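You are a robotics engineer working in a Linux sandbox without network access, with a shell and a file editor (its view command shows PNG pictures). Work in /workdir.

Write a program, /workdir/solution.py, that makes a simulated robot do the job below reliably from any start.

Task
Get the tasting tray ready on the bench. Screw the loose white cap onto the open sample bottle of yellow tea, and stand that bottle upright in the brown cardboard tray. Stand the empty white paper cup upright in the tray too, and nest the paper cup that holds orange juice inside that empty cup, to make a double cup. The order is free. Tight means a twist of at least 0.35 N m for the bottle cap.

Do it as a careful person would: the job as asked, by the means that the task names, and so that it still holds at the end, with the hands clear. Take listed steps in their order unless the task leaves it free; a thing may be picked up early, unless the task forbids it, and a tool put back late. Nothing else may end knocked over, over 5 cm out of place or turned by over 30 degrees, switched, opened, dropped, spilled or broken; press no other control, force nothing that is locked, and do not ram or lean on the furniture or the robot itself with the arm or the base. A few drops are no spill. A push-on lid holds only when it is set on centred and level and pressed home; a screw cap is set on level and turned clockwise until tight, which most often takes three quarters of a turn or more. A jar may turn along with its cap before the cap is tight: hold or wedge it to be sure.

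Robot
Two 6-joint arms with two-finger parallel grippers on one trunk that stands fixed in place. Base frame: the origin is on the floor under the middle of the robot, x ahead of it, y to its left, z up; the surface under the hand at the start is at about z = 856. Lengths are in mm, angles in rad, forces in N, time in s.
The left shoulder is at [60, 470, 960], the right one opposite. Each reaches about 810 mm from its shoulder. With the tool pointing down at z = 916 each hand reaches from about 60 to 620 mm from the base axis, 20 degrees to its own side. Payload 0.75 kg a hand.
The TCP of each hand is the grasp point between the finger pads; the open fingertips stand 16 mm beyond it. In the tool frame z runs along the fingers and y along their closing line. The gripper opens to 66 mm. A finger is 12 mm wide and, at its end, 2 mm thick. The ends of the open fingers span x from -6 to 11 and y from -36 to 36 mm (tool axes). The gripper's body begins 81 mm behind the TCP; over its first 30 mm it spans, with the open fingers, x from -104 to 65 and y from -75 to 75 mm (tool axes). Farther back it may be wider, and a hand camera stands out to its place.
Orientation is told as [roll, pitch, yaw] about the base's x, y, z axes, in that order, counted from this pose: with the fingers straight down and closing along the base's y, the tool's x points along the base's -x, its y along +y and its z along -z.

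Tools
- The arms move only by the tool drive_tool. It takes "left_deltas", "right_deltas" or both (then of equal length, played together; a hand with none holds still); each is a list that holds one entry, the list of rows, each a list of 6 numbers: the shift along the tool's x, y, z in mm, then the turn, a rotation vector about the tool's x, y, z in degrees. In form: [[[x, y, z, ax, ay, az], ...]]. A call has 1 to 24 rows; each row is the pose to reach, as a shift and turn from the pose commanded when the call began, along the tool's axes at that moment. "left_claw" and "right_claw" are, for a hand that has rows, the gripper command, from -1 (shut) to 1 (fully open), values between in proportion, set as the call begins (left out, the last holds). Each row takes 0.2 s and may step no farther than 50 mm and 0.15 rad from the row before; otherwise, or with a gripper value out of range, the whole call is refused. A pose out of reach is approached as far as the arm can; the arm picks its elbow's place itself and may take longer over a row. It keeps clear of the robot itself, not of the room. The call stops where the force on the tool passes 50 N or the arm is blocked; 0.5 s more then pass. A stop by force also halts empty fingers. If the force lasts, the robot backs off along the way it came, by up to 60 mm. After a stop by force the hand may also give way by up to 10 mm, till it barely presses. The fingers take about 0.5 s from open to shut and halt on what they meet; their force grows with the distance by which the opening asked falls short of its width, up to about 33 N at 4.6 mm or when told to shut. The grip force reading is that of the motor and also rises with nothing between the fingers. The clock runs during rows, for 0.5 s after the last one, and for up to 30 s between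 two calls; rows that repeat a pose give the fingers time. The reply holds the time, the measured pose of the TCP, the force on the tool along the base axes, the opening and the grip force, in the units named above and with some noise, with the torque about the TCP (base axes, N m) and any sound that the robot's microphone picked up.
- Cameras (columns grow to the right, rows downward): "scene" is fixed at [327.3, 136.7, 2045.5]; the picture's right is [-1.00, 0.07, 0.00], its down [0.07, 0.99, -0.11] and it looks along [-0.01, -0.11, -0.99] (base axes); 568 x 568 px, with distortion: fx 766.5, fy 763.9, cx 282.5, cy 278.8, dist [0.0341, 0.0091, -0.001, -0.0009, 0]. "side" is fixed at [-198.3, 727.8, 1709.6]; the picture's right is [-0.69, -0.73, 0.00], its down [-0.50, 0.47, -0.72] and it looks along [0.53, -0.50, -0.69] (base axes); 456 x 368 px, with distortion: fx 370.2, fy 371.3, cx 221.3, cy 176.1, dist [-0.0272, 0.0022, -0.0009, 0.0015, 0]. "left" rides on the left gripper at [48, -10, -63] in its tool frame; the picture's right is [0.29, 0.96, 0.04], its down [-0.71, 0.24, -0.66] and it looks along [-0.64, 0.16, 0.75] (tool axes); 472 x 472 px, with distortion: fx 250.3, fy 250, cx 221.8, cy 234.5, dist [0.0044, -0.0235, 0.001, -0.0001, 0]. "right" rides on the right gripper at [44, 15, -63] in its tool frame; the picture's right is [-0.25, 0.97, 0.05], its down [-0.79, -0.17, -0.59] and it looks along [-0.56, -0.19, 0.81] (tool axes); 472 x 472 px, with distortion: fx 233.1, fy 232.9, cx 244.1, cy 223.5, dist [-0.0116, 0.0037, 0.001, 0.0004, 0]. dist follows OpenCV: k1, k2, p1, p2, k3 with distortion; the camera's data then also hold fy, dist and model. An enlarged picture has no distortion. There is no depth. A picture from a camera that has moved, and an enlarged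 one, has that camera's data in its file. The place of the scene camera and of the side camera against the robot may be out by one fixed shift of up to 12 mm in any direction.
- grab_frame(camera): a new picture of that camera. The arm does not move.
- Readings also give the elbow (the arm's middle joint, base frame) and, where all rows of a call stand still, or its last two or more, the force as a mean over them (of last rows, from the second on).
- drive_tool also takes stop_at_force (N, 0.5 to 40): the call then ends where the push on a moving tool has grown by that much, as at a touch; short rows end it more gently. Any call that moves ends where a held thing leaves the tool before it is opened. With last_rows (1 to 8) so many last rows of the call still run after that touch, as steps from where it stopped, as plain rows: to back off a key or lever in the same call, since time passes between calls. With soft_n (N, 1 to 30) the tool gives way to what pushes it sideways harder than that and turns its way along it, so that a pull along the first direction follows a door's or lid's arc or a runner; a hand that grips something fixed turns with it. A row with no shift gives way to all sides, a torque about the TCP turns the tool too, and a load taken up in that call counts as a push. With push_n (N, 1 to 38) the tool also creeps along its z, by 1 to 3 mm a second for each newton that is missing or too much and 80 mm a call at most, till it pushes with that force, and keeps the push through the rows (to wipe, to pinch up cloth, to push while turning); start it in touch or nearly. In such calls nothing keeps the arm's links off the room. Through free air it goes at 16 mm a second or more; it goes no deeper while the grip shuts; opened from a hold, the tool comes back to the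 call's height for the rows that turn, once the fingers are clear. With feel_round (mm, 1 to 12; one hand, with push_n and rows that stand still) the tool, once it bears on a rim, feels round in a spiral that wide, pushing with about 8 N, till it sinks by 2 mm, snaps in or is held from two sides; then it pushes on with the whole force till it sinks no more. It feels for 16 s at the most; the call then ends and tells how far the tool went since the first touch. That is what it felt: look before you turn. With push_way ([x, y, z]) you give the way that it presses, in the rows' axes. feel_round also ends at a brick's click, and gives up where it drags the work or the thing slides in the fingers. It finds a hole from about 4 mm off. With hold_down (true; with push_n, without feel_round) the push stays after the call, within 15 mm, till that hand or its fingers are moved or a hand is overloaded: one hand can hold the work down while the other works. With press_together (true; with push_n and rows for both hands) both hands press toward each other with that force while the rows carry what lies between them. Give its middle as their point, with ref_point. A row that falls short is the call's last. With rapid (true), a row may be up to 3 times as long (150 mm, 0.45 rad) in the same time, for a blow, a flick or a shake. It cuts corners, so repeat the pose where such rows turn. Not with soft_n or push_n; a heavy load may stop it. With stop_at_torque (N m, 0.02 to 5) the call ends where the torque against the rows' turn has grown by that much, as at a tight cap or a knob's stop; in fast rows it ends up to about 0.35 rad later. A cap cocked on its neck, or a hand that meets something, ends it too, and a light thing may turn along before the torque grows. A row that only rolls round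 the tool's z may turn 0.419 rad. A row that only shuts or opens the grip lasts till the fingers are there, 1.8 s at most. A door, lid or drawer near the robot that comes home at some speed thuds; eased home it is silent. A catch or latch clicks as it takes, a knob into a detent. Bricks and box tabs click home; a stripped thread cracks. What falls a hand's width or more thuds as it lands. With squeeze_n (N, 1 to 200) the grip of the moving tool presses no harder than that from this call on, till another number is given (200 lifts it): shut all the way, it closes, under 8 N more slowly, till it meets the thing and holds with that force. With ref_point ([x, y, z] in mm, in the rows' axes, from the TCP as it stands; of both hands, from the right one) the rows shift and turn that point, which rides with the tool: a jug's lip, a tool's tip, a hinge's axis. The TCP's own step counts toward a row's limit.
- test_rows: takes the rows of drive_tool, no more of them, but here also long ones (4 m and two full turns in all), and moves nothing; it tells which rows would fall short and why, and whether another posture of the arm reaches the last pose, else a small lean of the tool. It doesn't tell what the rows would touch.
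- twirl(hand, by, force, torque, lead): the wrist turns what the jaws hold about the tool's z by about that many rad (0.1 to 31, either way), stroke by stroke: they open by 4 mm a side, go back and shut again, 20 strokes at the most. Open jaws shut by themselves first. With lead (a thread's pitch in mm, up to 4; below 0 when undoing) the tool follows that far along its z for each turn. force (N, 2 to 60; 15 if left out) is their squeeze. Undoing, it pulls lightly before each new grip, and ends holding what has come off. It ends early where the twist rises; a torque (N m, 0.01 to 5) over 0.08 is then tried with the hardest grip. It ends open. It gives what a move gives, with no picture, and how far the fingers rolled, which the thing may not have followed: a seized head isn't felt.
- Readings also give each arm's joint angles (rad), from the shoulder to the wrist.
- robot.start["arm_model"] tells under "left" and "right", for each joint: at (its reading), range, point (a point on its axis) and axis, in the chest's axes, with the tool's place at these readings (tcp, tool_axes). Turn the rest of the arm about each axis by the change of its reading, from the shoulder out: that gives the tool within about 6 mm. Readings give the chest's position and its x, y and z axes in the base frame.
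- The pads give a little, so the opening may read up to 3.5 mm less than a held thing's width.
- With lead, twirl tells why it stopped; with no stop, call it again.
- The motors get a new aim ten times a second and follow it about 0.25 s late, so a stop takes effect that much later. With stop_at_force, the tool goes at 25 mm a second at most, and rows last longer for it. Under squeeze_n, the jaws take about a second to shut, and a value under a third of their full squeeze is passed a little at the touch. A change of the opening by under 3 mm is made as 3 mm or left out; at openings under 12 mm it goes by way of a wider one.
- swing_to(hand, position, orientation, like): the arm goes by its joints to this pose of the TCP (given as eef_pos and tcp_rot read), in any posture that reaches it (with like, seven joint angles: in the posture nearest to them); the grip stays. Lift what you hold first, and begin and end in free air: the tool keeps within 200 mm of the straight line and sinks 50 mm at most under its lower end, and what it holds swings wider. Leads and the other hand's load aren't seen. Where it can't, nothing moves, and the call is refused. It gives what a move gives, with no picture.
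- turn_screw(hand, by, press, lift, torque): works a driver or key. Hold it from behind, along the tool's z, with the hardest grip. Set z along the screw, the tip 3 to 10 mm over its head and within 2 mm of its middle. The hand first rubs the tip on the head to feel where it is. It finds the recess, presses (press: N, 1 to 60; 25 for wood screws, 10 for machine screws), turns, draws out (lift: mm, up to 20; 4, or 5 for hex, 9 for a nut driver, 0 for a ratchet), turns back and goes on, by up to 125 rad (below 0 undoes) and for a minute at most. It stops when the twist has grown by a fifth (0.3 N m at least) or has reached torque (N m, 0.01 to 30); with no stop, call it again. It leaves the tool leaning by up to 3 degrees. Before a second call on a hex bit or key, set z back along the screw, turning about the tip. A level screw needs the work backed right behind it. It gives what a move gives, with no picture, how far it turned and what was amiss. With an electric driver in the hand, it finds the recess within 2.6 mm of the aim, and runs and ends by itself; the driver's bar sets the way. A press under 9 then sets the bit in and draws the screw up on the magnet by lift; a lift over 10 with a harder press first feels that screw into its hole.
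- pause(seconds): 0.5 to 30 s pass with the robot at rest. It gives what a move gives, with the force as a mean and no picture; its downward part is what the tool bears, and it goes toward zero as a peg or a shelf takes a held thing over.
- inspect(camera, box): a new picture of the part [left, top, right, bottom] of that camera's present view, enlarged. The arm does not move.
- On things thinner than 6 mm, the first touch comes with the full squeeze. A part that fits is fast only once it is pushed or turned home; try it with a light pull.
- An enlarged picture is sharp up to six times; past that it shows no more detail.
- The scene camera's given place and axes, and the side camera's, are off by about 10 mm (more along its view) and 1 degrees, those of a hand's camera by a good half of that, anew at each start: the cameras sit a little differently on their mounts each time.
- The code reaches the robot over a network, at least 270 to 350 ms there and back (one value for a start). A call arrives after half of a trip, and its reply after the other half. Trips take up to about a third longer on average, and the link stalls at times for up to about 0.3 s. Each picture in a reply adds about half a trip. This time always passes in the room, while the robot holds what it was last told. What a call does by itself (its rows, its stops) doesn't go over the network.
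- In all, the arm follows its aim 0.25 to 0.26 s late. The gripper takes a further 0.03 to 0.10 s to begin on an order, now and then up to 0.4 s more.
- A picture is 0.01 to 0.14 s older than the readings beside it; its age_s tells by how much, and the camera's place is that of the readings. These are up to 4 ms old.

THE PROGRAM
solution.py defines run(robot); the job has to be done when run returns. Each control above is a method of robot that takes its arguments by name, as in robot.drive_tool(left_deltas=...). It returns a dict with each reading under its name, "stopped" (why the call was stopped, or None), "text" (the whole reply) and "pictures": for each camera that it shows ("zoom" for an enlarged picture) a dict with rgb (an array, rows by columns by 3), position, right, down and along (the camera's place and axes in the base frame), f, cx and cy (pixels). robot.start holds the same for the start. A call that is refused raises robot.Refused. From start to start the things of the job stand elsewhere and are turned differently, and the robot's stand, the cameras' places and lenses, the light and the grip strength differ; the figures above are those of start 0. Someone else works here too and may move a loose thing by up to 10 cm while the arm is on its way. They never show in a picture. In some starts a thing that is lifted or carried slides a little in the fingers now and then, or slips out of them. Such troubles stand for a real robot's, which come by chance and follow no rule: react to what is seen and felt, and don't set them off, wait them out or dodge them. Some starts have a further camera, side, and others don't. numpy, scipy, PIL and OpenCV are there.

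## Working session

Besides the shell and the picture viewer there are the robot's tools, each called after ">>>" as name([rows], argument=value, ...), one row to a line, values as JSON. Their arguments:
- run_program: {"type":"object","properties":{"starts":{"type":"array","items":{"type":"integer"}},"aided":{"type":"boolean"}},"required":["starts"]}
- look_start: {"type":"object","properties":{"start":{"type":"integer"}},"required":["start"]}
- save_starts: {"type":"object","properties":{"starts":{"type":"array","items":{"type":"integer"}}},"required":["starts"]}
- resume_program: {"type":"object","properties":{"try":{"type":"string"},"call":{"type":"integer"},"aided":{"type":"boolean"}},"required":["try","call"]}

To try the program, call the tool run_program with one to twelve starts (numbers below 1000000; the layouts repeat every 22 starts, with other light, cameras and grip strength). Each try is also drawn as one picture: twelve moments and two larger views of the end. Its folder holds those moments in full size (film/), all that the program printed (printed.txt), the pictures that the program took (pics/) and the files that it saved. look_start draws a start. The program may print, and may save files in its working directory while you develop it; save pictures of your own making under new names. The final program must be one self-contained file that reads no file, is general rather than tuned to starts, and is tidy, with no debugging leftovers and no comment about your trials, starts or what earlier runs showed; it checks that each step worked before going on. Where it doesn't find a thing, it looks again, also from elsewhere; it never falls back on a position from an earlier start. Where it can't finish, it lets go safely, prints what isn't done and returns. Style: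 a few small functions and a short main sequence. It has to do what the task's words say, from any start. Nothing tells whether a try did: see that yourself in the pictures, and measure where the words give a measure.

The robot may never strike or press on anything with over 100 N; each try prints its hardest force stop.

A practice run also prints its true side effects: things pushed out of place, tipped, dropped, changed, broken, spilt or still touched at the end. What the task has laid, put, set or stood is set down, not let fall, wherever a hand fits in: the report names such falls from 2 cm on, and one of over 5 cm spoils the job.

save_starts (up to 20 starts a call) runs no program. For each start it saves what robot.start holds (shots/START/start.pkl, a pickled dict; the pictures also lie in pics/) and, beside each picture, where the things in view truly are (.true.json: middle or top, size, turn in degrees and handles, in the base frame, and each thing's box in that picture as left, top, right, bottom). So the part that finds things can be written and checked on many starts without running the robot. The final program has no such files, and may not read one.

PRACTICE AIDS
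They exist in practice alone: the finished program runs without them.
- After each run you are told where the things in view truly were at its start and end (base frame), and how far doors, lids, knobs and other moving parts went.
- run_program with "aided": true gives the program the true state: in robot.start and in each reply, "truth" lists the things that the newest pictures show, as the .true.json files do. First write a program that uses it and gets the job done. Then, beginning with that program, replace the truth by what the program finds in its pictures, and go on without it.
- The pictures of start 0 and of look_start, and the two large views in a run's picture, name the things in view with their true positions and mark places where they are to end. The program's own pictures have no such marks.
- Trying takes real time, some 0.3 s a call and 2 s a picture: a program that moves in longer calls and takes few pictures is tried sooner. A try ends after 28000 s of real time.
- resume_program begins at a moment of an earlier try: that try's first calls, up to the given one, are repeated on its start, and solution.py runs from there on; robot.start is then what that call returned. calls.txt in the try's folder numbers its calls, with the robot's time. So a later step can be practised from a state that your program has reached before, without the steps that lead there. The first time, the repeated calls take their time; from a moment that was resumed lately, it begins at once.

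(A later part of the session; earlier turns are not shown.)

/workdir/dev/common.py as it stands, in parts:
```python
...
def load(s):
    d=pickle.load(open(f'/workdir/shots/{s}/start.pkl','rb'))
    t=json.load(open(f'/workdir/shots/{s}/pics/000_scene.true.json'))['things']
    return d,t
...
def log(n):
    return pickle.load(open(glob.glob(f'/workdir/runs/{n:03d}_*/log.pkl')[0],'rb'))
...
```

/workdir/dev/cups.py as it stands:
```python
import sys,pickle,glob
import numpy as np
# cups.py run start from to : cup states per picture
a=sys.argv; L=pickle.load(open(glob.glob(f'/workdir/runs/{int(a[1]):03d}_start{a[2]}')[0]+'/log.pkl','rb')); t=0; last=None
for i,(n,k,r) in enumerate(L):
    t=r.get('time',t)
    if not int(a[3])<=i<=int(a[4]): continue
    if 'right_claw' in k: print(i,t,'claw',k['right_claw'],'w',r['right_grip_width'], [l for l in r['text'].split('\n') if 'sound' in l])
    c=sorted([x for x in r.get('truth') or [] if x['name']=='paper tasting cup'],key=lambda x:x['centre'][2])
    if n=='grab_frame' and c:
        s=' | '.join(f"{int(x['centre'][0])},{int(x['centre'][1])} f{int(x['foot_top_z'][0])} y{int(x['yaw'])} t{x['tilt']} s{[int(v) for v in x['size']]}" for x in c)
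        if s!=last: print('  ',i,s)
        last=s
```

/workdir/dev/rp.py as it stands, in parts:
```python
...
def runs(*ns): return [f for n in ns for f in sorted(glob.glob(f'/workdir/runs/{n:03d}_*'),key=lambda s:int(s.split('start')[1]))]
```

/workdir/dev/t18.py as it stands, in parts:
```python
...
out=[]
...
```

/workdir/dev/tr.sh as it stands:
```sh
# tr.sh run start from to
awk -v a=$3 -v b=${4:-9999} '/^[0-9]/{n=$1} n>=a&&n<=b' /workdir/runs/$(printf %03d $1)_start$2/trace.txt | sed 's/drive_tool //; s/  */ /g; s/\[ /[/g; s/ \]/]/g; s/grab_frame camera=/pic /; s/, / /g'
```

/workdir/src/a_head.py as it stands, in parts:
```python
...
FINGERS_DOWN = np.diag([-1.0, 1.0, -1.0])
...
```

>>> run_program(starts=[66,68,69,72,73,74,76,79,81,82,85,87], aided=true)

```text
start 66: the program ran to its end; ended at 514 s after 303 calls; force stops 0; side effects: none; picture: runs/038_start66/film.png
truly, at the start (base frame, mm): tea sample bottle middle [491.0, 264.0, 929.0], turned -98.0 degrees; delivery tray top [467.0, 33.0, 861.0], turned -15.0 degrees; paper tasting cup middle [326.0, -186.0, 889.0], turned 69.0 degrees; paper tasting cup middle [495.0, -265.0, 889.0], turned 23.0 degrees; bottle cap middle [382.0, 214.0, 864.0], turned -98.0 degrees; cardboard delivery tray middle [467.0, 33.0, 886.0], turned -15.0 degrees; stationery drawer middle [385.0, 147.0, 730.0], slid to 0.0 (shut 0.0, open 330.0); delivery card middle [580.0, -132.0, 856.0], turned -71.0 degrees; spares drawer middle [376.0, -246.0, 730.0], slid to 0.0 (shut 0.0, open 330.0)
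truly, at the end (base frame, mm): tea sample bottle middle [476.0, 61.0, 934.0], turned -136.0 degrees; delivery tray top [466.0, 33.0, 861.0], turned -16.0 degrees; paper tasting cup middle [395.0, 19.0, 894.0], turned 77.0 degrees; paper tasting cup middle [395.0, 19.0, 919.0], turned 52.0 degrees; bottle cap middle [476.0, 61.0, 1002.0], turned 124.0 degrees; sponge middle [614.0, -414.0, 872.0]; tag drawer middle [394.0, 540.0, 730.0], slid to 0.0 (shut 0.0, open 330.0); spares drawer middle [376.0, -246.0, 730.0], slid to 0.0 (shut 0.0, open 330.0); bottle cap middle [624.0, 652.0, 1049.0], turned -101.0 degrees
truly, parts that move: stationery drawer slides from 0 (shut) to 330 (open) mm: 0 at the start, 0 to 0 on the way, 0 at the end; spares drawer slides from 0 (shut) to 330 (open) mm: 0 at the start, 0 to 0 on the way, 0 at the end; tag drawer slides from 0 (shut) to 330 (open) mm: 0 at the start, 0 to 0 on the way, 0 at the end; print button slides from 0 (shut) to 3 (open) mm: -0 at the start, -0 to -0 on the way, -0 at the end; kitchen scale tare button slides from 0 (shut) to 2 (open) mm: -0 at the start, -0 to -0 on the way, -0 at the end; power button slides from 0 (shut) to 3 (open) mm: -0 at the start, -0 to -0 on the way, -0 at the end; sticker roll lid turns from 0 (shut) to 105 (open) degrees: -0 at the start, -0 to -0 on the way, -0 at the end
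setback: the left hand was held up (stopped in row 7 (left hand): the held thing left the tool; the commanded pose is now the measured one)

start 68: the program ran to its end; ended at 690 s after 403 calls; force stops 0; side effects: none; picture: runs/038_start68/film.png
truly, at the start (base frame, mm): tea sample bottle middle [436.0, 252.0, 942.0], turned 58.0 degrees; delivery tray top [462.0, -33.0, 873.0], turned 5.0 degrees; paper tasting cup middle [387.0, -298.0, 902.0], turned 57.0 degrees; paper tasting cup middle [537.0, -237.0, 902.0], turned -86.0 degrees; cardboard delivery tray middle [462.0, -33.0, 897.0], turned 5.0 degrees; bottle cap middle [587.0, 607.0, 1061.0], turned -97.0 degrees; bottle cap middle [603.0, 708.0, 1066.0], turned -72.0 degrees; bottle cap middle [348.0, 79.0, 877.0], turned -79.0 degrees; orange juice bottle middle [587.0, 607.0, 968.0], turned -97.0 degrees; peach tea bottle middle [603.0, 708.0, 970.0], turned -72.0 degrees; bottle cap middle [632.0, 509.0, 1066.0], turned -87.0 degrees; delivery card middle [608.0, -181.0, 869.0], turned -88.0 degrees; oolong tea bottle middle [632.0, 509.0, 970.0], turned -87.0 degrees; tag drawer middle [365.0, 480.0, 743.0], slid to 0.0 (shut 0.0, open 330.0); spares drawer middle [403.0, -306.0, 743.0], slid to 0.0 (shut 0.0, open 330.0)
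truly, at the end (base frame, mm): tea sample bottle middle [409.0, -12.0, 946.0], turned 19.0 degrees; delivery tray top [462.0, -33.0, 873.0], turned 5.0 degrees; paper tasting cup middle [491.0, -54.0, 906.0], turned 103.0 degrees; paper tasting cup middle [537.0, -237.0, 902.0], turned -86.0 degrees; bottle cap middle [632.0, 509.0, 1066.0], turned -87.0 degrees; bottle cap middle [587.0, 607.0, 1061.0], turned -97.0 degrees; bottle cap middle [409.0, -12.0, 1014.0], turned 148.0 degrees; spares drawer middle [403.0, -306.0, 743.0], slid to 0.0 (shut 0.0, open 330.0); oolong tea bottle middle [632.0, 509.0, 970.0], turned -87.0 degrees; sponge middle [605.0, -418.0, 885.0]; orange juice bottle middle [587.0, 607.0, 968.0], turned -97.0 degrees
truly, parts that move: tag drawer slides from 0 (shut) to 330 (open) mm: 0 at the start, 0 to 0 on the way, 0 at the end; spares drawer slides from 0 (shut) to 330 (open) mm: 0 at the start, 0 to 0 on the way, 0 at the end; kitchen scale tare button slides from 0 (shut) to 2 (open) mm: -0 at the start, -0 to -0 on the way, -0 at the end; power button slides from 0 (shut) to 3 (open) mm: -0 at the start, -0 to -0 on the way, -0 at the end; stationery drawer slides from 0 (shut) to 330 (open) mm: 0 at the start, 0 to 0 on the way, 0 at the end; print button slides from 0 (shut) to 3 (open) mm: -0 at the start, -0 to -0 on the way, -0 at the end
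setback: the juice cup was not found
setback: the juice cup was not found
setback: the juice cup was not found
setback: the capped bottle was not found
setback: the capped bottle was not found
not done: the cups are not doubled in the tray

start 69: the program ran to its end; ended at 448 s after 278 calls; force stops 0; side effects: none; picture: runs/038_start69/film.png
truly, at the start (base frame, mm): tea sample bottle middle [511.0, 227.0, 925.0], turned 16.0 degrees; delivery tray top [455.0, 47.0, 856.0], turned 11.0 degrees; paper tasting cup middle [409.0, -106.0, 885.0], turned -34.0 degrees; paper tasting cup middle [518.0, -176.0, 885.0], turned -97.0 degrees; bottle cap middle [332.0, 213.0, 860.0], turned -141.0 degrees; cardboard delivery tray middle [455.0, 47.0, 880.0], turned 11.0 degrees; stationery drawer middle [367.0, 183.0, 726.0], slid to 0.0 (shut 0.0, open 330.0); delivery card middle [597.0, -79.0, 852.0], turned -73.0 degrees; spares drawer middle [403.0, -209.0, 726.0], slid to 0.0 (shut 0.0, open 330.0)
truly, at the end (base frame, mm): tea sample bottle middle [466.0, 77.0, 929.0], turned -7.0 degrees; delivery tray top [455.0, 46.0, 856.0], turned 11.0 degrees; paper tasting cup middle [408.0, 5.0, 889.0], turned -24.0 degrees; paper tasting cup middle [408.0, 5.0, 914.0], turned -78.0 degrees; bottle cap middle [466.0, 77.0, 998.0], turned 75.0 degrees; sponge middle [588.0, -355.0, 868.0]; bottle cap middle [596.0, 616.0, 1050.0], turned -85.0 degrees
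truly, parts that move: stationery drawer slides from 0 (shut) to 330 (open) mm: 0 at the start, 0 to 0 on the way, 0 at the end; spares drawer slides from 0 (shut) to 330 (open) mm: 0 at the start, 0 to 0 on the way, 0 at the end; print button slides from 0 (shut) to 3 (open) mm: -0 at the start, -0 to -0 on the way, -0 at the end; power button slides from 0 (shut) to 3 (open) mm: -0 at the start, -0 to -0 on the way, -0 at the end; sticker roll lid turns from 0 (shut) to 105 (open) degrees: -0 at the start, -0 to -0 on the way, -0 at the end; kitchen scale tare button slides from 0 (shut) to 2 (open) mm: -0 at the start, -0 to -0 on the way, -0 at the end; tag drawer slides from 0 (shut) to 330 (open) mm: 0 at the start, 0 to 0 on the way, 0 at the end

start 72: the program ran to its end; ended at 423 s after 255 calls; force stops 0; side effects: none; picture: runs/038_start72/film.png
truly, at the start (base frame, mm): tea sample bottle middle [468.0, 163.0, 925.0], turned 158.0 degrees; delivery tray top [431.0, -51.0, 856.0], turned 14.0 degrees; paper tasting cup middle [306.0, -321.0, 885.0], turned -151.0 degrees; paper tasting cup middle [406.0, -323.0, 885.0], turned 122.0 degrees; bottle cap middle [603.0, 662.0, 1049.0], turned -73.0 degrees; bottle cap middle [586.0, 561.0, 1044.0], turned -98.0 degrees; peach tea bottle middle [603.0, 662.0, 953.0], turned -73.0 degrees; orange juice bottle middle [586.0, 561.0, 950.0], turned -98.0 degrees; cardboard delivery tray middle [431.0, -51.0, 880.0], turned 14.0 degrees; bottle cap middle [629.0, 462.0, 1049.0], turned -88.0 degrees; oolong tea bottle middle [629.0, 462.0, 953.0], turned -88.0 degrees; bottle cap middle [340.0, 69.0, 860.0], turned -90.0 degrees; delivery card middle [557.0, -239.0, 852.0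], turned -128.0 degrees; kitchen scale tare button middle [624.0, -178.0, 870.0], slid to -0.0 (shut 0.0, open 2.0); spares drawer middle [385.0, -349.0, 725.0], slid to 0.0 (shut 0.0, open 330.0); tag drawer middle [362.0, 438.0, 725.0], slid to 0.0 (shut 0.0, open 330.0)
truly, at the end (base frame, mm): tea sample bottle middle [373.0, -40.0, 929.0], turned 136.0 degrees; delivery tray top [431.0, -51.0, 856.0], turned 14.0 degrees; paper tasting cup middle [454.0, -77.0, 889.0], turned -91.0 degrees; paper tasting cup middle [454.0, -77.0, 914.0], turned 146.0 degrees; bottle cap middle [373.0, -40.0, 997.0], turned 154.0 degrees; bottle cap middle [586.0, 561.0, 1044.0], turned -98.0 degrees; bottle cap middle [629.0, 462.0, 1049.0], turned -88.0 degrees; sponge middle [544.0, -461.0, 868.0]; spares drawer middle [385.0, -349.0, 725.0], slid to 0.0 (shut 0.0, open 330.0); orange juice bottle middle [586.0, 561.0, 950.0], turned -98.0 degrees; oolong tea bottle middle [629.0, 462.0, 953.0], turned -88.0 degrees; tag drawer middle [362.0, 438.0, 725.0], slid to 0.0 (shut 0.0, open 330.0); delivery card middle [557.0, -239.0, 852.0], turned -128.0 degrees
truly, parts that move: kitchen scale tare button slides from 0 (shut) to 2 (open) mm: -0 at the start, -0 to -0 on the way, -0 at the end; spares drawer slides from 0 (shut) to 330 (open) mm: 0 at the start, 0 to 0 on the way, 0 at the end; tag drawer slides from 0 (shut) to 330 (open) mm: 0 at the start, 0 to 0 on the way, 0 at the end; stationery drawer slides from 0 (shut) to 330 (open) mm: 0 at the start, 0 to 0 on the way, 0 at the end; power button slides from 0 (shut) to 3 (open) mm: -0 at the start, -0 to -0 on the way, -0 at the end; print button slides from 0 (shut) to 3 (open) mm: -0 at the start, -0 to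 -0 on the way, -0 at the end

start 73: the program ran to its end; ended at 473 s after 282 calls; force stops 0; side effects: none; picture: runs/038_start73/film.png
truly, at the start (base frame, mm): tea sample bottle middle [409.0, 239.0, 941.0], turned -172.0 degrees; delivery tray top [481.0, -42.0, 872.0], turned -4.0 degrees; paper tasting cup middle [315.0, -212.0, 901.0], turned -86.0 degrees; paper tasting cup middle [423.0, -176.0, 901.0], turned -20.0 degrees; bottle cap middle [431.0, 152.0, 876.0], turned -141.0 degrees; cardboard delivery tray middle [481.0, -42.0, 896.0], turned -4.0 degrees; stationery drawer middle [416.0, 73.0, 742.0], slid to 0.0 (shut 0.0, open 330.0); delivery card middle [578.0, -214.0, 868.0], turned -52.0 degrees
truly, at the end (base frame, mm): tea sample bottle middle [437.0, -10.0, 945.0], turned 165.0 degrees; delivery tray top [481.0, -42.0, 872.0], turned -4.0 degrees; paper tasting cup middle [500.0, -78.0, 905.0], turned -61.0 degrees; paper tasting cup middle [500.0, -78.0, 930.0], turned -30.0 degrees; spares drawer middle [381.0, -319.0, 742.0], slid to 0.0 (shut 0.0, open 330.0); sponge middle [553.0, -521.0, 884.0]; bottle cap middle [437.0, -10.0, 1013.0], turned -51.0 degrees; tag drawer middle [451.0, 464.0, 742.0], slid to 0.0 (shut 0.0, open 330.0)
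truly, parts that move: stationery drawer slides from 0 (shut) to 330 (open) mm: 0 at the start, 0 to 0 on the way, 0 at the end; spares drawer slides from 0 (shut) to 330 (open) mm: 0 at the start, 0 to 0 on the way, 0 at the end; tag drawer slides from 0 (shut) to 330 (open) mm: 0 at the start, 0 to 0 on the way, 0 at the end; kitchen scale tare button slides from 0 (shut) to 2 (open) mm: -0 at the start, -0 to -0 on the way, -0 at the end; print button slides from 0 (shut) to 3 (open) mm: -0 at the start, -0 to -0 on the way, -0 at the end; power button slides from 0 (shut) to 3 (open) mm: -0 at the start, -0 to -0 on the way, -0 at the end

start 74: the program ran to its end; ended at 452 s after 269 calls; force stops 0; side effects: none; picture: runs/038_start74/film.png
truly, at the start (base frame, mm): tea sample bottle middle [509.0, 213.0, 931.0], turned -177.0 degrees; delivery tray top [442.0, -56.0, 862.0], turned 11.0 degrees; paper tasting cup middle [329.0, -224.0, 891.0], turned 103.0 degrees; paper tasting cup middle [443.0, -273.0, 891.0], turned -55.0 degrees; bottle cap middle [617.0, 675.0, 1055.0], turned -76.0 degrees; bottle cap middle [595.0, 575.0, 1050.0], turned -101.0 degrees; cardboard delivery tray middle [442.0, -56.0, 885.0], turned 11.0 degrees; peach tea bottle middle [617.0, 675.0, 959.0], turned -76.0 degrees; orange juice bottle middle [595.0, 575.0, 957.0], turned -101.0 degrees; bottle cap middle [634.0, 474.0, 1055.0], turned -91.0 degrees; delivery card middle [532.0, -195.0, 858.0], turned -86.0 degrees; bottle cap middle [325.0, 171.0, 866.0], turned -103.0 degrees; oolong tea bottle middle [634.0, 474.0, 959.0], turned -91.0 degrees; stationery drawer middle [361.0, 68.0, 731.0], slid to 0.0 (shut 0.0, open 330.0); spares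 drawer middle [356.0, -326.0, 731.0], slid to 0.0 (shut 0.0, open 330.0); tag drawer middle [366.0, 461.0, 731.0], slid to 0.0 (shut 0.0, open 330.0)
truly, at the end (base frame, mm): tea sample bottle middle [385.0, -49.0, 935.0], turned 150.0 degrees; delivery tray top [440.0, -57.0, 862.0], turned 11.0 degrees; paper tasting cup middle [473.0, -72.0, 895.0], turned 138.0 degrees; paper tasting cup middle [473.0, -72.0, 920.0], turned -37.0 degrees; bottle cap middle [385.0, -49.0, 1003.0], turned 123.0 degrees; bottle cap middle [634.0, 474.0, 1055.0], turned -91.0 degrees; bottle cap middle [595.0, 575.0, 1050.0], turned -101.0 degrees; spares drawer middle [356.0, -326.0, 731.0], slid to 0.0 (shut 0.0, open 330.0); tag drawer middle [366.0, 461.0, 731.0], slid to 0.0 (shut 0.0, open 330.0); delivery card middle [532.0, -195.0, 858.0], turned -86.0 degrees; oolong tea bottle middle [634.0, 474.0, 959.0], turned -91.0 degrees; sponge middle [586.0, -494.0, 874.0]; orange juice bottle middle [595.0, 575.0, 957.0], turned -101.0 degrees; cardboard delivery tray middle [440.0, -57.0, 885.0], turned 11.0 degrees
truly, parts that move: stationery drawer slides from 0 (shut) to 330 (open) mm: 0 at the start, 0 to 0 on the way, 0 at the end; spares drawer slides from 0 (shut) to 330 (open) mm: 0 at the start, 0 to 0 on the way, 0 at the end; tag drawer slides from 0 (shut) to 330 (open) mm: 0 at the start, 0 to 0 on the way, 0 at the end; kitchen scale tare button slides from 0 (shut) to 2 (open) mm: -0 at the start, -0 to -0 on the way, -0 at the end; print button slides from 0 (shut) to 3 (open) mm: -0 at the start, -0 to -0 on the way, -0 at the end; power button slides from 0 (shut) to 3 (open) mm: -0 at the start, -0 to -0 on the way, -0 at the end; sticker roll lid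 turns from 0 (shut) to 105 (open) degrees: -0 at the start, -0 to -0 on the way, -0 at the end

start 76: the program ran to its end; ended at 452 s after 256 calls; force stops 0; side effects: none; picture: runs/038_start76/film.png
truly, at the start (base frame, mm): tea sample bottle middle [500.0, 226.0, 936.0], turned 14.0 degrees; delivery tray top [431.0, -5.0, 866.0], turned 9.0 degrees; paper tasting cup middle [405.0, -178.0, 896.0], turned -143.0 degrees; paper tasting cup middle [376.0, -257.0, 896.0], turned 66.0 degrees; bottle cap middle [581.0, 651.0, 1055.0], turned -100.0 degrees; bottle cap middle [600.0, 751.0, 1060.0], turned -75.0 degrees; orange juice bottle middle [581.0, 651.0, 961.0], turned -100.0 degrees; cardboard delivery tray middle [431.0, -5.0, 890.0], turned 9.0 degrees; peach tea bottle middle [600.0, 751.0, 964.0], turned -75.0 degrees; bottle cap middle [622.0, 551.0, 1060.0], turned -90.0 degrees; oolong tea bottle middle [622.0, 551.0, 964.0], turned -90.0 degrees; delivery card middle [546.0, -149.0, 862.0], turned -74.0 degrees; tag drawer middle [354.0, 532.0, 736.0], slid to 0.0 (shut 0.0, open 330.0); spares drawer middle [360.0, -254.0, 736.0], slid to 0.0 (shut 0.0, open 330.0); bottle cap middle [269.0, 252.0, 871.0], turned -89.0 degrees
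truly, at the end (base frame, mm): tea sample bottle middle [446.0, 29.0, 939.0], turned -9.0 degrees; delivery tray top [430.0, -5.0, 866.0], turned 9.0 degrees; paper tasting cup middle [377.0, -39.0, 899.0], turned -122.0 degrees; paper tasting cup middle [378.0, -39.0, 924.0], turned 84.0 degrees; spares drawer middle [360.0, -254.0, 736.0], slid to 0.0 (shut 0.0, open 330.0); bottle cap middle [446.0, 29.0, 1008.0], turned 130.0 degrees; sponge middle [596.0, -432.0, 879.0]; bottle cap middle [622.0, 551.0, 1060.0], turned -90.0 degrees; tag drawer middle [354.0, 532.0, 736.0], slid to 0.0 (shut 0.0, open 330.0); bottle cap middle [581.0, 651.0, 1055.0], turned -100.0 degrees; delivery card middle [546.0, -149.0, 862.0], turned -74.0 degrees
truly, parts that move: tag drawer slides from 0 (shut) to 330 (open) mm: 0 at the start, 0 to 0 on the way, 0 at the end; spares drawer slides from 0 (shut) to 330 (open) mm: 0 at the start, 0 to 0 on the way, 0 at the end; stationery drawer slides from 0 (shut) to 330 (open) mm: 0 at the start, 0 to 0 on the way, 0 at the end; kitchen scale tare button slides from 0 (shut) to 2 (open) mm: -0 at the start, -0 to -0 on the way, -0 at the end; print button slides from 0 (shut) to 3 (open) mm: -0 at the start, -0 to -0 on the way, -0 at the end; power button slides from 0 (shut) to 3 (open) mm: -0 at the start, -0 to -0 on the way, -0 at the end; sticker roll lid turns from 0 (shut) to 105 (open) degrees: -0 at the start, -0 to -0 on the way, -0 at the end

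start 79: the program ran to its end; ended at 537 s after 324 calls; force stops 0; side effects: none; picture: runs/038_start79/film.png
truly, at the start (base frame, mm): tea sample bottle middle [461.0, 296.0, 937.0], turned -61.0 degrees; delivery tray top [460.0, 118.0, 868.0], turned 0.0 degrees; paper tasting cup middle [361.0, -103.0, 897.0], turned -177.0 degrees; paper tasting cup middle [332.0, -19.0, 897.0], turned -159.0 degrees; bottle cap middle [351.0, 245.0, 872.0], turned -126.0 degrees; cardboard delivery tray middle [460.0, 118.0, 893.0], turned 0.0 degrees; delivery card middle [576.0, 23.0, 864.0], turned -101.0 degrees; spares drawer middle [376.0, -147.0, 737.0], slid to 0.0 (shut 0.0, open 330.0)
truly, at the end (base frame, mm): tea sample bottle middle [483.0, 146.0, 941.0], turned -101.0 degrees; delivery tray top [460.0, 118.0, 868.0], turned 0.0 degrees; paper tasting cup middle [413.0, 85.0, 902.0], turned -140.0 degrees; paper tasting cup middle [332.0, -19.0, 897.0], turned -159.0 degrees; bottle cap middle [483.0, 146.0, 1010.0], turned 86.0 degrees; sponge middle [580.0, -335.0, 880.0]
truly, parts that move: spares drawer slides from 0 (shut) to 330 (open) mm: 0 at the start, 0 to 0 on the way, 0 at the end; stationery drawer slides from 0 (shut) to 330 (open) mm: 0 at the start, 0 to 0 on the way, 0 at the end; kitchen scale tare button slides from 0 (shut) to 2 (open) mm: -0 at the start, -0 to -0 on the way, -0 at the end; print button slides from 0 (shut) to 3 (open) mm: -0 at the start, -0 to -0 on the way, -0 at the end; sticker roll lid turns from 0 (shut) to 105 (open) degrees: -0 at the start, -0 to -0 on the way, -0 at the end; power button slides from 0 (shut) to 3 (open) mm: -0 at the start, -0 to -0 on the way, -0 at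 the end; tag drawer slides from 0 (shut) to 330 (open) mm: 0 at the start, 0 to 0 on the way, 0 at the end
setback: the juice cup was not found
setback: the juice cup was not found
setback: the juice cup was not found
not done: the cups are not doubled in the tray

start 81: the program ran to its end; ended at 447 s after 280 calls; force stops 0; side effects: none; picture: runs/038_start81/film.png
truly, at the start (base frame, mm): tea sample bottle middle [457.0, 242.0, 931.0], turned 174.0 degrees; delivery tray top [468.0, -20.0, 862.0], turned 10.0 degrees; paper tasting cup middle [356.0, -231.0, 891.0], turned 95.0 degrees; paper tasting cup middle [459.0, -155.0, 891.0], turned -9.0 degrees; bottle cap middle [345.0, 177.0, 866.0], turned -130.0 degrees; cardboard delivery tray middle [468.0, -20.0, 885.0], turned 10.0 degrees; stationery drawer middle [383.0, 95.0, 732.0], slid to 0.0 (shut 0.0, open 330.0); delivery card middle [613.0, -188.0, 858.0], turned -81.0 degrees; spares drawer middle [411.0, -297.0, 732.0], slid to 0.0 (shut 0.0, open 330.0)
truly, at the end (base frame, mm): tea sample bottle middle [413.0, -7.0, 935.0], turned 144.0 degrees; delivery tray top [468.0, -20.0, 862.0], turned 10.0 degrees; paper tasting cup middle [498.0, -40.0, 895.0], turned 160.0 degrees; paper tasting cup middle [498.0, -40.0, 920.0], turned -2.0 degrees; bottle cap middle [413.0, -7.0, 1003.0], turned 99.0 degrees; bottle cap middle [573.0, 620.0, 1050.0], turned -96.0 degrees; tag drawer middle [354.0, 488.0, 732.0], slid to 0.0 (shut 0.0, open 330.0); spares drawer middle [411.0, -297.0, 732.0], slid to 0.0 (shut 0.0, open 330.0); oolong tea bottle middle [621.0, 524.0, 959.0], turned -86.0 degrees
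truly, parts that move: stationery drawer slides from 0 (shut) to 330 (open) mm: 0 at the start, 0 to 0 on the way, 0 at the end; spares drawer slides from 0 (shut) to 330 (open) mm: 0 at the start, 0 to 0 on the way, 0 at the end; tag drawer slides from 0 (shut) to 330 (open) mm: 0 at the start, 0 to 0 on the way, 0 at the end; kitchen scale tare button slides from 0 (shut) to 2 (open) mm: -0 at the start, -0 to -0 on the way, -0 at the end; power button slides from 0 (shut) to 3 (open) mm: -0 at the start, -0 to -0 on the way, -0 at the end; print button slides from 0 (shut) to 3 (open) mm: -0 at the start, -0 to -0 on the way, -0 at the end

start 82: the program ran to its end; ended at 627 s after 367 calls; force stops 0; side effects: cup tipped; cup tipped; spilled 55 ml or g; cup was dropped, not set down; cup was dropped, not set down; something was spilt; picture: runs/038_start82/film.png
truly, at the start (base frame, mm): tea sample bottle middle [481.0, 246.0, 940.0], turned 25.0 degrees; delivery tray top [524.0, 44.0, 871.0], turned 3.0 degrees; paper tasting cup middle [431.0, -138.0, 900.0], turned 176.0 degrees; paper tasting cup middle [404.0, -234.0, 900.0], turned -23.0 degrees; bottle cap middle [603.0, 677.0, 1059.0], turned -93.0 degrees; cardboard delivery tray middle [524.0, 44.0, 895.0], turned 3.0 degrees; bottle cap middle [611.0, 778.0, 1064.0], turned -68.0 degrees; orange juice bottle middle [603.0, 677.0, 965.0], turned -93.0 degrees; peach tea bottle middle [611.0, 778.0, 968.0], turned -68.0 degrees; bottle cap middle [654.0, 582.0, 1064.0], turned -83.0 degrees; tag drawer middle [390.0, 535.0, 740.0], slid to 0.0 (shut 0.0, open 330.0); bottle cap middle [391.0, 232.0, 875.0], turned -34.0 degrees; oolong tea bottle middle [654.0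, 582.0, 968.0], turned -83.0 degrees
truly, at the end (base frame, mm): tea sample bottle middle [538.0, 69.0, 944.0], turned 10.0 degrees; delivery tray top [524.0, 44.0, 871.0], turned 3.0 degrees; paper tasting cup middle [54.0, -716.0, 31.0], turned -13.0 degrees; paper tasting cup middle [-18.0, -761.0, 31.0], turned 7.0 degrees; tag drawer middle [390.0, 535.0, 740.0], slid to 0.0 (shut 0.0, open 330.0); bottle cap middle [603.0, 677.0, 1059.0], turned -93.0 degrees; bottle cap middle [654.0, 582.0, 1064.0], turned -83.0 degrees
truly, parts that move: tag drawer slides from 0 (shut) to 330 (open) mm: 0 at the start, 0 to 0 on the way, 0 at the end; spares drawer slides from 0 (shut) to 330 (open) mm: 0 at the start, 0 to 0 on the way, 0 at the end; stationery drawer slides from 0 (shut) to 330 (open) mm: 0 at the start, 0 to 0 on the way, 0 at the end; kitchen scale tare button slides from 0 (shut) to 2 (open) mm: -0 at the start, -0 to -0 on the way, -0 at the end; power button slides from 0 (shut) to 3 (open) mm: -0 at the start, -0 to -0 on the way, -0 at the end; print button slides from 0 (shut) to 3 (open) mm: -0 at the start, -0 to -0 on the way, -0 at the end
setback: the double cup is not where it was expected
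setback: the empty cup was not found
setback: the empty cup was not found
not done: the cups are not doubled in the tray

start 85: the program ran to its end; ended at 687 s after 400 calls; force stops 0; side effects: cup tipped; cup tipped; spilled 43 ml or g; cup is still touched; cup was dropped, not set down; something was spilt; picture: runs/038_start85/film.png
truly, at the start (base frame, mm): tea sample bottle middle [498.0, 171.0, 942.0], turned -78.0 degrees; delivery tray top [448.0, -122.0, 873.0], turned -13.0 degrees; paper tasting cup middle [416.0, -241.0, 902.0], turned -99.0 degrees; paper tasting cup middle [327.0, -366.0, 902.0], turned 50.0 degrees; cardboard delivery tray middle [448.0, -122.0, 898.0], turned -13.0 degrees; bottle cap middle [720.0, 589.0, 1066.0], turned -81.0 degrees; bottle cap middle [690.0, 492.0, 1061.0], turned -106.0 degrees; delivery card middle [605.0, -301.0, 869.0], turned -77.0 degrees; peach tea bottle middle [720.0, 589.0, 970.0], turned -81.0 degrees; orange juice bottle middle [690.0, 492.0, 967.0], turned -106.0 degrees; bottle cap middle [414.0, 34.0, 877.0], turned -82.0 degrees; spares drawer middle [371.0, -383.0, 742.0], slid to 0.0 (shut 0.0, open 330.0); sponge middle [564.0, -518.0, 885.0]; bottle cap middle [719.0, 388.0, 1066.0], turned -96.0 degrees
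truly, at the end (base frame, mm): tea sample bottle middle [405.0, -76.0, 946.0], turned -58.0 degrees; delivery tray top [447.0, -122.0, 873.0], turned -13.0 degrees; paper tasting cup middle [202.0, -306.0, 854.0], turned 18.0 degrees; paper tasting cup middle [217.0, -306.0, 873.0], turned -139.0 degrees; bottle cap middle [405.0, -76.0, 1014.0], turned -156.0 degrees; sponge middle [564.0, -518.0, 885.0]; spares drawer middle [371.0, -383.0, 742.0], slid to 0.0 (shut 0.0, open 330.0); cardboard delivery tray middle [447.0, -122.0, 898.0], turned -13.0 degrees; tag drawer middle [451.0, 399.0, 742.0], slid to 0.0 (shut 0.0, open 330.0)
truly, parts that move: spares drawer slides from 0 (shut) to 330 (open) mm: 0 at the start, 0 to 0 on the way, 0 at the end; tag drawer slides from 0 (shut) to 330 (open) mm: 0 at the start, 0 to 0 on the way, 0 at the end; kitchen scale tare button slides from 0 (shut) to 2 (open) mm: -0 at the start, -0 to -0 on the way, -0 at the end; stationery drawer slides from 0 (shut) to 330 (open) mm: 0 at the start, 0 to 0 on the way, 0 at the end; power button slides from 0 (shut) to 3 (open) mm: -0 at the start, -0 to -0 on the way, -0 at the end; print button slides from 0 (shut) to 3 (open) mm: -0 at the start, -0 to -0 on the way, -0 at the end
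setback: the double cup is not where it was expected
setback: the empty cup was not found
setback: the empty cup was not found
not done: the cups are not doubled in the tray

start 87: the program ran to its end; ended at 555 s after 332 calls; force stops 0; side effects: none; picture: runs/038_start87/film.png
truly, at the start (base frame, mm): tea sample bottle middle [535.0, 302.0, 930.0], turned 136.0 degrees; delivery tray top [455.0, 90.0, 861.0], turned -1.0 degrees; paper tasting cup middle [379.0, -209.0, 890.0], turned 162.0 degrees; paper tasting cup middle [469.0, -111.0, 890.0], turned -98.0 degrees; bottle cap middle [587.0, 699.0, 1049.0], turned -98.0 degrees; bottle cap middle [603.0, 800.0, 1054.0], turned -73.0 degrees; cardboard delivery tray middle [455.0, 90.0, 884.0], turned -1.0 degrees; orange juice bottle middle [587.0, 699.0, 956.0], turned -98.0 degrees; peach tea bottle middle [603.0, 800.0, 958.0], turned -73.0 degrees; bottle cap middle [631.0, 601.0, 1054.0], turned -88.0 degrees; oolong tea bottle middle [631.0, 601.0, 958.0], turned -88.0 degrees; delivery card middle [614.0, -73.0, 857.0], turned -78.0 degrees; tag drawer middle [364.0, 573.0, 731.0], slid to 0.0 (shut 0.0, open 330.0); spares drawer middle [398.0, -213.0, 731.0], slid to 0.0 (shut 0.0, open 330.0); bottle cap middle [338.0, 297.0, 865.0], turned -48.0 degrees; kitchen scale tare button middle [652.0, 30.0, 876.0], slid to -0.0 (shut 0.0, open 2.0)
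truly, at the end (base frame, mm): tea sample bottle middle [479.0, 115.0, 934.0], turned 109.0 degrees; delivery tray top [455.0, 90.0, 861.0], turned -1.0 degrees; paper tasting cup middle [401.0, 66.0, 894.0], turned 179.0 degrees; paper tasting cup middle [469.0, -111.0, 890.0], turned -98.0 degrees; bottle cap middle [479.0, 115.0, 1002.0], turned -168.0 degrees; bottle cap middle [631.0, 601.0, 1054.0], turned -88.0 degrees; bottle cap middle [587.0, 699.0, 1049.0], turned -98.0 degrees; oolong tea bottle middle [631.0, 601.0, 958.0], turned -88.0 degrees
truly, parts that move: tag drawer slides from 0 (shut) to 330 (open) mm: 0 at the start, 0 to 0 on the way, 0 at the end; spares drawer slides from 0 (shut) to 330 (open) mm: 0 at the start, 0 to 0 on the way, 0 at the end; kitchen scale tare button slides from 0 (shut) to 2 (open) mm: -0 at the start, -0 to -0 on the way, -0 at the end; stationery drawer slides from 0 (shut) to 330 (open) mm: 0 at the start, 0 to 0 on the way, 0 at the end; print button slides from 0 (shut) to 3 (open) mm: -0 at the start, -0 to -0 on the way, -0 at the end; power button slides from 0 (shut) to 3 (open) mm: -0 at the start, -0 to -0 on the way, -0 at the end; sticker roll lid turns from 0 (shut) to 105 (open) degrees: -0 at the start, -0 to -0 on the way, -0 at the end
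setback: the empty cup is not where it was expected
setback: the juice cup was not found
setback: the juice cup was not found
not done: the cups are not doubled in the tray
```

```bash
cd /workdir; for s in 68 79 87; do echo $s; grep 'find .*cup' runs/038_start$s/trace.txt | head -13 | sed 's/.*find//; s/  */ /g; s/vote //; s/views//; s/ cup//' | tr '\n' ';'; echo; done; for s in 82 85; do python dev/cups.py 38 $s 70 112; done
```

```text
68
 double [435.8 253.8 961.5] 0.34  22; double [ 245.5 -125.8 961.5] 0.20  22; double [ 516.5 -235. 961.5] 0.15  22; empty [ 393.2 -293.8 936.5] 0.69  22; juice [ 393.2 -293.8 936.5] 0.69  22; juice [ 543.8 -232.5 936.5] 0.48  22; juice [ 243. -120.8 936.5] 0.17  22; empty [ 392.2 -293.2 936.5] 0.45  1; empty [490.7 -47.8 941. ] 0.74  1; double [435.8 253.8 961.5] 0.35  22; double [474.8 -68. 966. ] 0.18  22; double [ 245. -127.8 961.5] 0.21  22; empty [494.2 -48.8 941. ] 0.60  22;
79
 double [461.8 294.2 955.5] 0.25  22; empty [ 369.5 -100.5 930.5] 0.50  22; juice [ 369.5 -100.5 930.5] 0.50  22; juice [339.5 -17.2 930.5] 0.44  22; juice [ 538.8 -332. 930.5] 0.21  22; empty [ 370. -102.2 930.5] 0.48  1; empty [418.2 89.2 935. ] 0.64  1; double [461.2 294.8 955.5] 0.23  22; double [ 201.2 -290.8 955.5] 0.15  22; empty [419.5 82.5 935. ] 0.64  22; juice [419.5 82.5 935. ] 0.64  22; juice [339.5 -17. 930.5] 0.45  22; juice [ 538.2 -333.2 930.5] 0.21  22;
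87
 double [544.2 300.2 947. ] 0.23  22; double [ 452.5 -118.8 947. ] 0.17  22; double [ 239. -106.8 947. ] 0.16  22; empty [ 376.2 -208. 922. ] 0.56  22; juice [ 376.2 -208. 922. ] 0.56  22; juice [ 467.5 -109.2 922. ] 0.47  22; juice [561. 367. 922.] 0.14  22; empty [ 383.8 -222.5 922. ] 0.11  1; double [540.2 299.8 947. ] 0.23  22; double [ 406.8 -283.8 947. ] 0.21  22; double [ 452.5 -118.8 947. ] 0.18  22; empty [ 421.5 -278.2 922. ] 0.58  22; juice [ 421.5 -278.2 922. ] 0.58  22;
   71 404,-234 f866 y-23 t0 s[59, 58, 66] | 468,15 f871 y-161 t0 s[59, 58, 66]
72 128.6 claw -1.0 w 47.2 []
   73 406,-235 f866 y-23 t0 s[59, 58, 66] | 468,15 f871 y-161 t0 s[59, 58, 66]
   75 468,15 f871 y-161 t0 s[59, 58, 66] | 407,-233 f898 y-23 t1 s[59, 58, 66]
   77 468,15 f871 y-161 t0 s[59, 58, 66] | 497,-60 f965 y-7 t1 s[59, 58, 66]
   79 468,15 f871 y-161 t0 s[59, 58, 66] | 495,-57 f967 y-6 t0 s[59, 58, 66]
   88 470,16 f871 y-162 t0 s[59, 58, 66] | 470,16 f893 y-7 t1 s[59, 58, 66]
89 165.8 claw 1.0 w 47.5 []
   91 473,18 f933 y-162 t1 s[59, 58, 66] | 473,18 f956 y-7 t1 s[59, 58, 66]
93 170.9 claw 1.0 w 47.5 []
   97 268,-345 f1061 y161 t39 s[59, 58, 66] | 282,-340 f1079 y-42 t39 s[59, 58, 66]
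   100 379,-338 f1023 y127 t20 s[59, 58, 66] | 386,-336 f1048 y-76 t19 s[59, 58, 66]
   103 436,-279 f1001 y-164 t43 s[59, 58, 66] | 445,-267 f1017 y-9 t43 s[59, 58, 66]
   106 435,-155 f1002 y178 t13 s[59, 58, 66] | 440,-154 f1023 y-27 t13 s[59, 58, 66]
   107 435,-155 f1002 y178 t14 s[59, 58, 66] | 440,-154 f1023 y-27 t13 s[59, 58, 66]
   109 325,-139 f1048 y143 t31 s[59, 58, 66] | 337,-138 f1068 y-61 t30 s[59, 58, 66]
   112 300,-154 f1004 y155 t12 s[59, 58, 66] | 297,-150 f1028 y-49 t12 s[59, 58, 66]
   71 451,-163 f873 y-108 t0 s[59, 58, 66] | 458,-237 f970 y63 t1 s[59, 58, 66]
   73 451,-163 f873 y-108 t0 s[59, 58, 66] | 459,-238 f973 y66 t1 s[59, 58, 66]
   82 451,-162 f873 y-109 t0 s[59, 58, 66] | 451,-161 f899 y65 t1 s[59, 58, 66]
83 161.7 claw 1.0 w 46.4 []
   85 450,-160 f933 y-111 t3 s[59, 58, 66] | 450,-162 f959 y79 t3 s[59, 58, 66]
87 167.1 claw 1.0 w 46.4 []
   91 272,-337 f1062 y-128 t12 s[59, 58, 66] | 277,-337 f1087 y62 t12 s[59, 58, 66]
   94 387,-339 f1027 y-164 t11 s[59, 58, 66] | 383,-336 f1052 y26 t11 s[59, 58, 66]
   97 434,-270 f990 y-94 t19 s[59, 58, 66] | 438,-264 f1014 y96 t18 s[59, 58, 66]
   100 436,-142 f1007 y-117 t19 s[59, 58, 66] | 432,-149 f1030 y74 t19 s[59, 58, 66]
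   103 335,-133 f1044 y-151 t6 s[59, 58, 66] | 337,-136 f1069 y40 t6 s[59, 58, 66]
   106 302,-145 f1006 y-133 t31 s[59, 58, 66] | 289,-144 f1029 y56 t31 s[59, 58, 66]
   107 302,-145 f1006 y-133 t31 s[59, 58, 66] | 289,-144 f1028 y56 t31 s[59, 58, 66]
   109 273,-244 f1003 y-172 t14 s[59, 58, 66] | 270,-249 f1028 y19 t13 s[59, 58, 66]
   112 351,-259 f999 y-98 t30 s[59, 58, 66] | 342,-268 f1020 y92 t29 s[59, 58, 66]
```

```bash
cd /workdir && sh dev/tr.sh 38 82 85 99 | cut -c1-330 | grep -v '# move\|# find\|# moved\|^ T'; python - <<'E'
import pickle
for s,n in((82,89),(85,83)):
    L=pickle.load(open(f'/workdir/runs/038_start{s}/log.pkl','rb'))
    print([(i,k.get('right_claw'),r['right_grip_width'],r['right_grip_force']) for i,(m,k,r) in enumerate(L) if i>n-4 and 'right_grip_width' in r and ('right_claw' in k or i<n+14)][:22])
print([l for l in L[n][2]['text'].split('\n') if not l.startswith(('left','chest'))])
E
```

```text
85 147.0 right 3x[11.2 2.7 11.4 0.1 -0.2 -0.2] -> [468.8 17.2 972.6] F[2.8 1.6 5.5] Tz0.03 w45.1 g4.0
 # nudge err [0.7 -0.3 0.] q [0. 0.6 0.]
86 148.4 right 3x[4.5 0.9 4.3 -0.2 0.2 0.1] -> [468.1 17.5 965.7] F[1.5 2.0 5.3] Tz0.07 w45.1 g3.5
 # nudge err [-0.1 0. -0.7] q [0. 0.6 0.]
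87 159.4 pause seconds=10
88 pic right
89 165.8 right 1x[0. 0. 0. 0. 0. 0.] right_claw=1.0 -> [467.2 18.2 965.0] F[1.2 1.6 5.5] Tz0.02 w47.5 g0.1
90 168.2 right 8x[-66.9 -0.8 -68. 0.3 -2.8 0.1] -> [471.1 20.2 1027.8] F[1.0 0.7 -9.8] Tz-0.03 w47.5 g0.1
91 pic right
 # TROUBLE the double cup is not where it was expected
 # == clear_hands
92 169.8 left 1x[0. 0. 0. 0. 0. 0.] left_claw=1.0 -> [254.6 371.7 1124.6] F[5.2 -0.1 7.3] Tz-0.02 w65.9 g0.0
93 170.9 right 1x[0. 0. 0. 0. 0. 0.] right_claw=1.0 -> [471.1 20.2 1027.9] F[0.4 0.3 -9.0] Tz0.01 w47.5 g0.1
 # == travel
94 175.4 right 18x[240.2 -96.6 -339.8 10.1 39.4 22.1] -> [278.8 -357.3 1113.0] F[9.3 6.5 4.8] Tz-0.08 w47.5 g0.0
95 176.6 right 2x[-12.3 4.1 20.2 0.4 3. -1.8] -> [284.8 -349.4 1099.4] F[0.1 -1.8 6.7] Tz-0.01 w47.5 g0.1
 # == look_around
96 179.0 left 7x[-50.6 -11.1 2.6 -1.1 32. -4.2] right 7x[-21.2 15.4 -52.8 0.7 -0.8 6.2] -> [288.5 344.0 1147.9] F[-8.3 5.2 -11.4] Tz-0.04 w65.9 g0.0
97 pic left
98 pic right
99 182.6 left 9x[-97.5 34.8 42.7 -15.6 -15.2 -36.8] right 9x[-88.6 -37.7 44.4 17.1 -17.2 35.1] -> [390.9 343.8 1104.3] F[-7.2 5.3 -5.5] Tz0.1 w65.9 g0.2
[(86, None, 45.1, 3.5), (87, None, 46.4, 5.0), (89, 1.0, 47.5, 0.1), (90, None, 47.5, 0.1), (92, None, 47.5, 0.0), (93, 1.0, 47.5, 0.1), (94, None, 47.5, 0.0), (95, None, 47.5, 0.1), (96, None, 47.7, 0.0), (99, None, 47.7, 0.1), (102, None, 47.7, 0.0), (130, 1.0, 48.1, 0.1), (167, 1.0, 65.9, 0.1), (261, -1.0, 52.3, 23.9), (299, 1.0, 65.7, 0.0), (334, 1.0, 65.7, 0.1)]
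[(80, None, 42.1, 3.5), (81, None, 42.1, 3.0), (83, 1.0, 46.4, 0.0), (84, None, 46.4, 0.1), (86, None, 46.4, 0.0), (87, 1.0, 46.4, 0.0), (88, None, 46.4, 0.1), (89, None, 46.4, 0.1), (90, None, 46.4, 0.2), (93, None, 46.4, 0.0), (96, None, 46.8, 0.0), (124, 1.0, 65.9, 0.0), (161, 1.0, 65.9, 0.1), (291, -1.0, 52.9, 23.4), (325, 1.0, 65.9, 0.0), (367, 1.0, 65.9, 0.0)]
['time: 161.7', 'right_eef_pos: [451.5, -164.3, 956.1]', 'right_tcp_rot: [0.066, -0.253, 0.641]', 'right_force: [3.5, 1.9, 6.9]', 'right_mean force: [3.8, 2.34, 7.76]', 'right_wrist_torque: [-0.34, 0.22, 0.01]', 'right_grip_width: 46.4', 'right_grip_force: 0.0', 'right_joint angles: [0.635, 0.339, 0.0, 1.482, 0.079, 1.07, -0.045]', 'right_elbow: [185.2, -378.1, 1222.8]', "right joints allow a turn about the tool's z of: [2.967, -2.967]"]
```

```bash
cd /workdir && cat > dev/t28.py <<'E'
from rp import *
import re
# per pick/lower pair: noted offset (z up), true fall, true xy error
for run in runs(*map(int,sys.argv[1:])):
    L=pickle.load(open(run+'/log.pkl','rb')); n=0; out=[]; th=None; low=False
    for l in open(run+'/trace.txt'):
        if l[:1].isdigit():
            n=int(l.split()[0])
            if low and '_claw=1.0' in l and L[n-1][0]=='grab_frame':
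                low=False; side=L[n-1][1]['camera']; P=np.array(L[n][2][side+'_eef_pos']); name={'cap':'bottle cap','cup':'paper tasting cup','tle':'tea sample bottle'}[th[-3:]]
                g=lambda r:max([x for x in r['truth'] if x['name']==name and np.linalg.norm(x['centre'][:2]-P[:2])<30] or [None],key=lambda x:x['centre'][2] if x else 0)
                a=g(L[n-1][2]); b=g([r for m,k,r in L[n:] if m=='grab_frame'][0])
                if a and b: out.append(f"{th[:3]} o{off:+.1f} f{a['centre'][2]-b['centre'][2]:+.0f} t{a['tilt']}"+(f" y{y:.0f}" if (y:=abs((a['yaw']-b['yaw']+180)%360-180))>5 else ''))
        elif '== pick' in l: th=l.split('pick ')[1].strip()
        elif '== lower' in l: low=True
        elif '# offset' in l:
            side=L[n][1]['camera']; R=Rotation.from_euler('xyz',L[n-1][2][side+'_tcp_rot']).as_matrix()@FINGERS_DOWN
            off=(R@np.array(l.split('[')[1].split(']')[0].split(),float))[2]
    print(run.split('start')[1],' | '.join(out))
E
cd dev; python t28.py 38
```

```text
66 emp o+0.4 f+1 t1 | jui o+1.8 f+3 t1 | bot o+1.4 f+1 t0 | cap o+0.6 f+0 t0
68 emp o+1.5 f+5 t4 | bot o+0.4 f+0 t0 | cap o+2.1 f+2 t0
69 emp o+1.9 f+3 t1 | jui o-0.2 f+0 t0 | cap o-8.9 f+1 t0 | bot o+0.8 f+1 t0 | cap o+0.8 f+0 t0
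72 emp o+1.1 f+2 t1 | jui o+0.8 f+3 t1 | bot o-0.5 f+0 t0 | cap o+1.2 f+0 t2
73 emp o-0.5 f+0 t0 | jui o+0.6 f+2 t3 | cap o-7.7 f+0 t0 | bot o+1.4 f+1 t0 | cap o+1.2 f+3 t0
74 emp o+1.1 f+3 t0 | jui o+1.9 f+3 t2 | cap o-7.8 f+0 t0 | bot o+0.3 f+0 t0 | cap o+0.4 f+1 t1
76 emp o-0.3 f+0 t1 | jui o+2.4 f+5 t1 | bot o+0.4 f+0 t0 | cap o+0.4 f+1 t1
79 emp o+1.4 f+1 t1 | bot o+1.9 f+3 t0 | cap o+0.2 f+0 t0
81 emp o+1.1 f+4 t0 | jui o+0.2 f+1 t1 | cap o-8.0 f+1 t0 | bot o-0.1 f+0 t1 | cap o+1.2 f+1 t0
82 emp o+0.1 f+0 t0 | jui o-0.5 f-63 t1 | bot o-1.0 f+0 t1 | cap o+0.2 f+0 t0
85 emp o+3.4 f+3 t0 | jui o+1.9 f-61 t1 y14 | cap o-8.4 f+0 t0 | bot o-0.8 f+0 t0 | cap o+0.1 f+1 t1
87 emp o+2.2 f+1 t1 | bot o-0.4 f+0 t1 | cap o+0.5 f+1 t0
```

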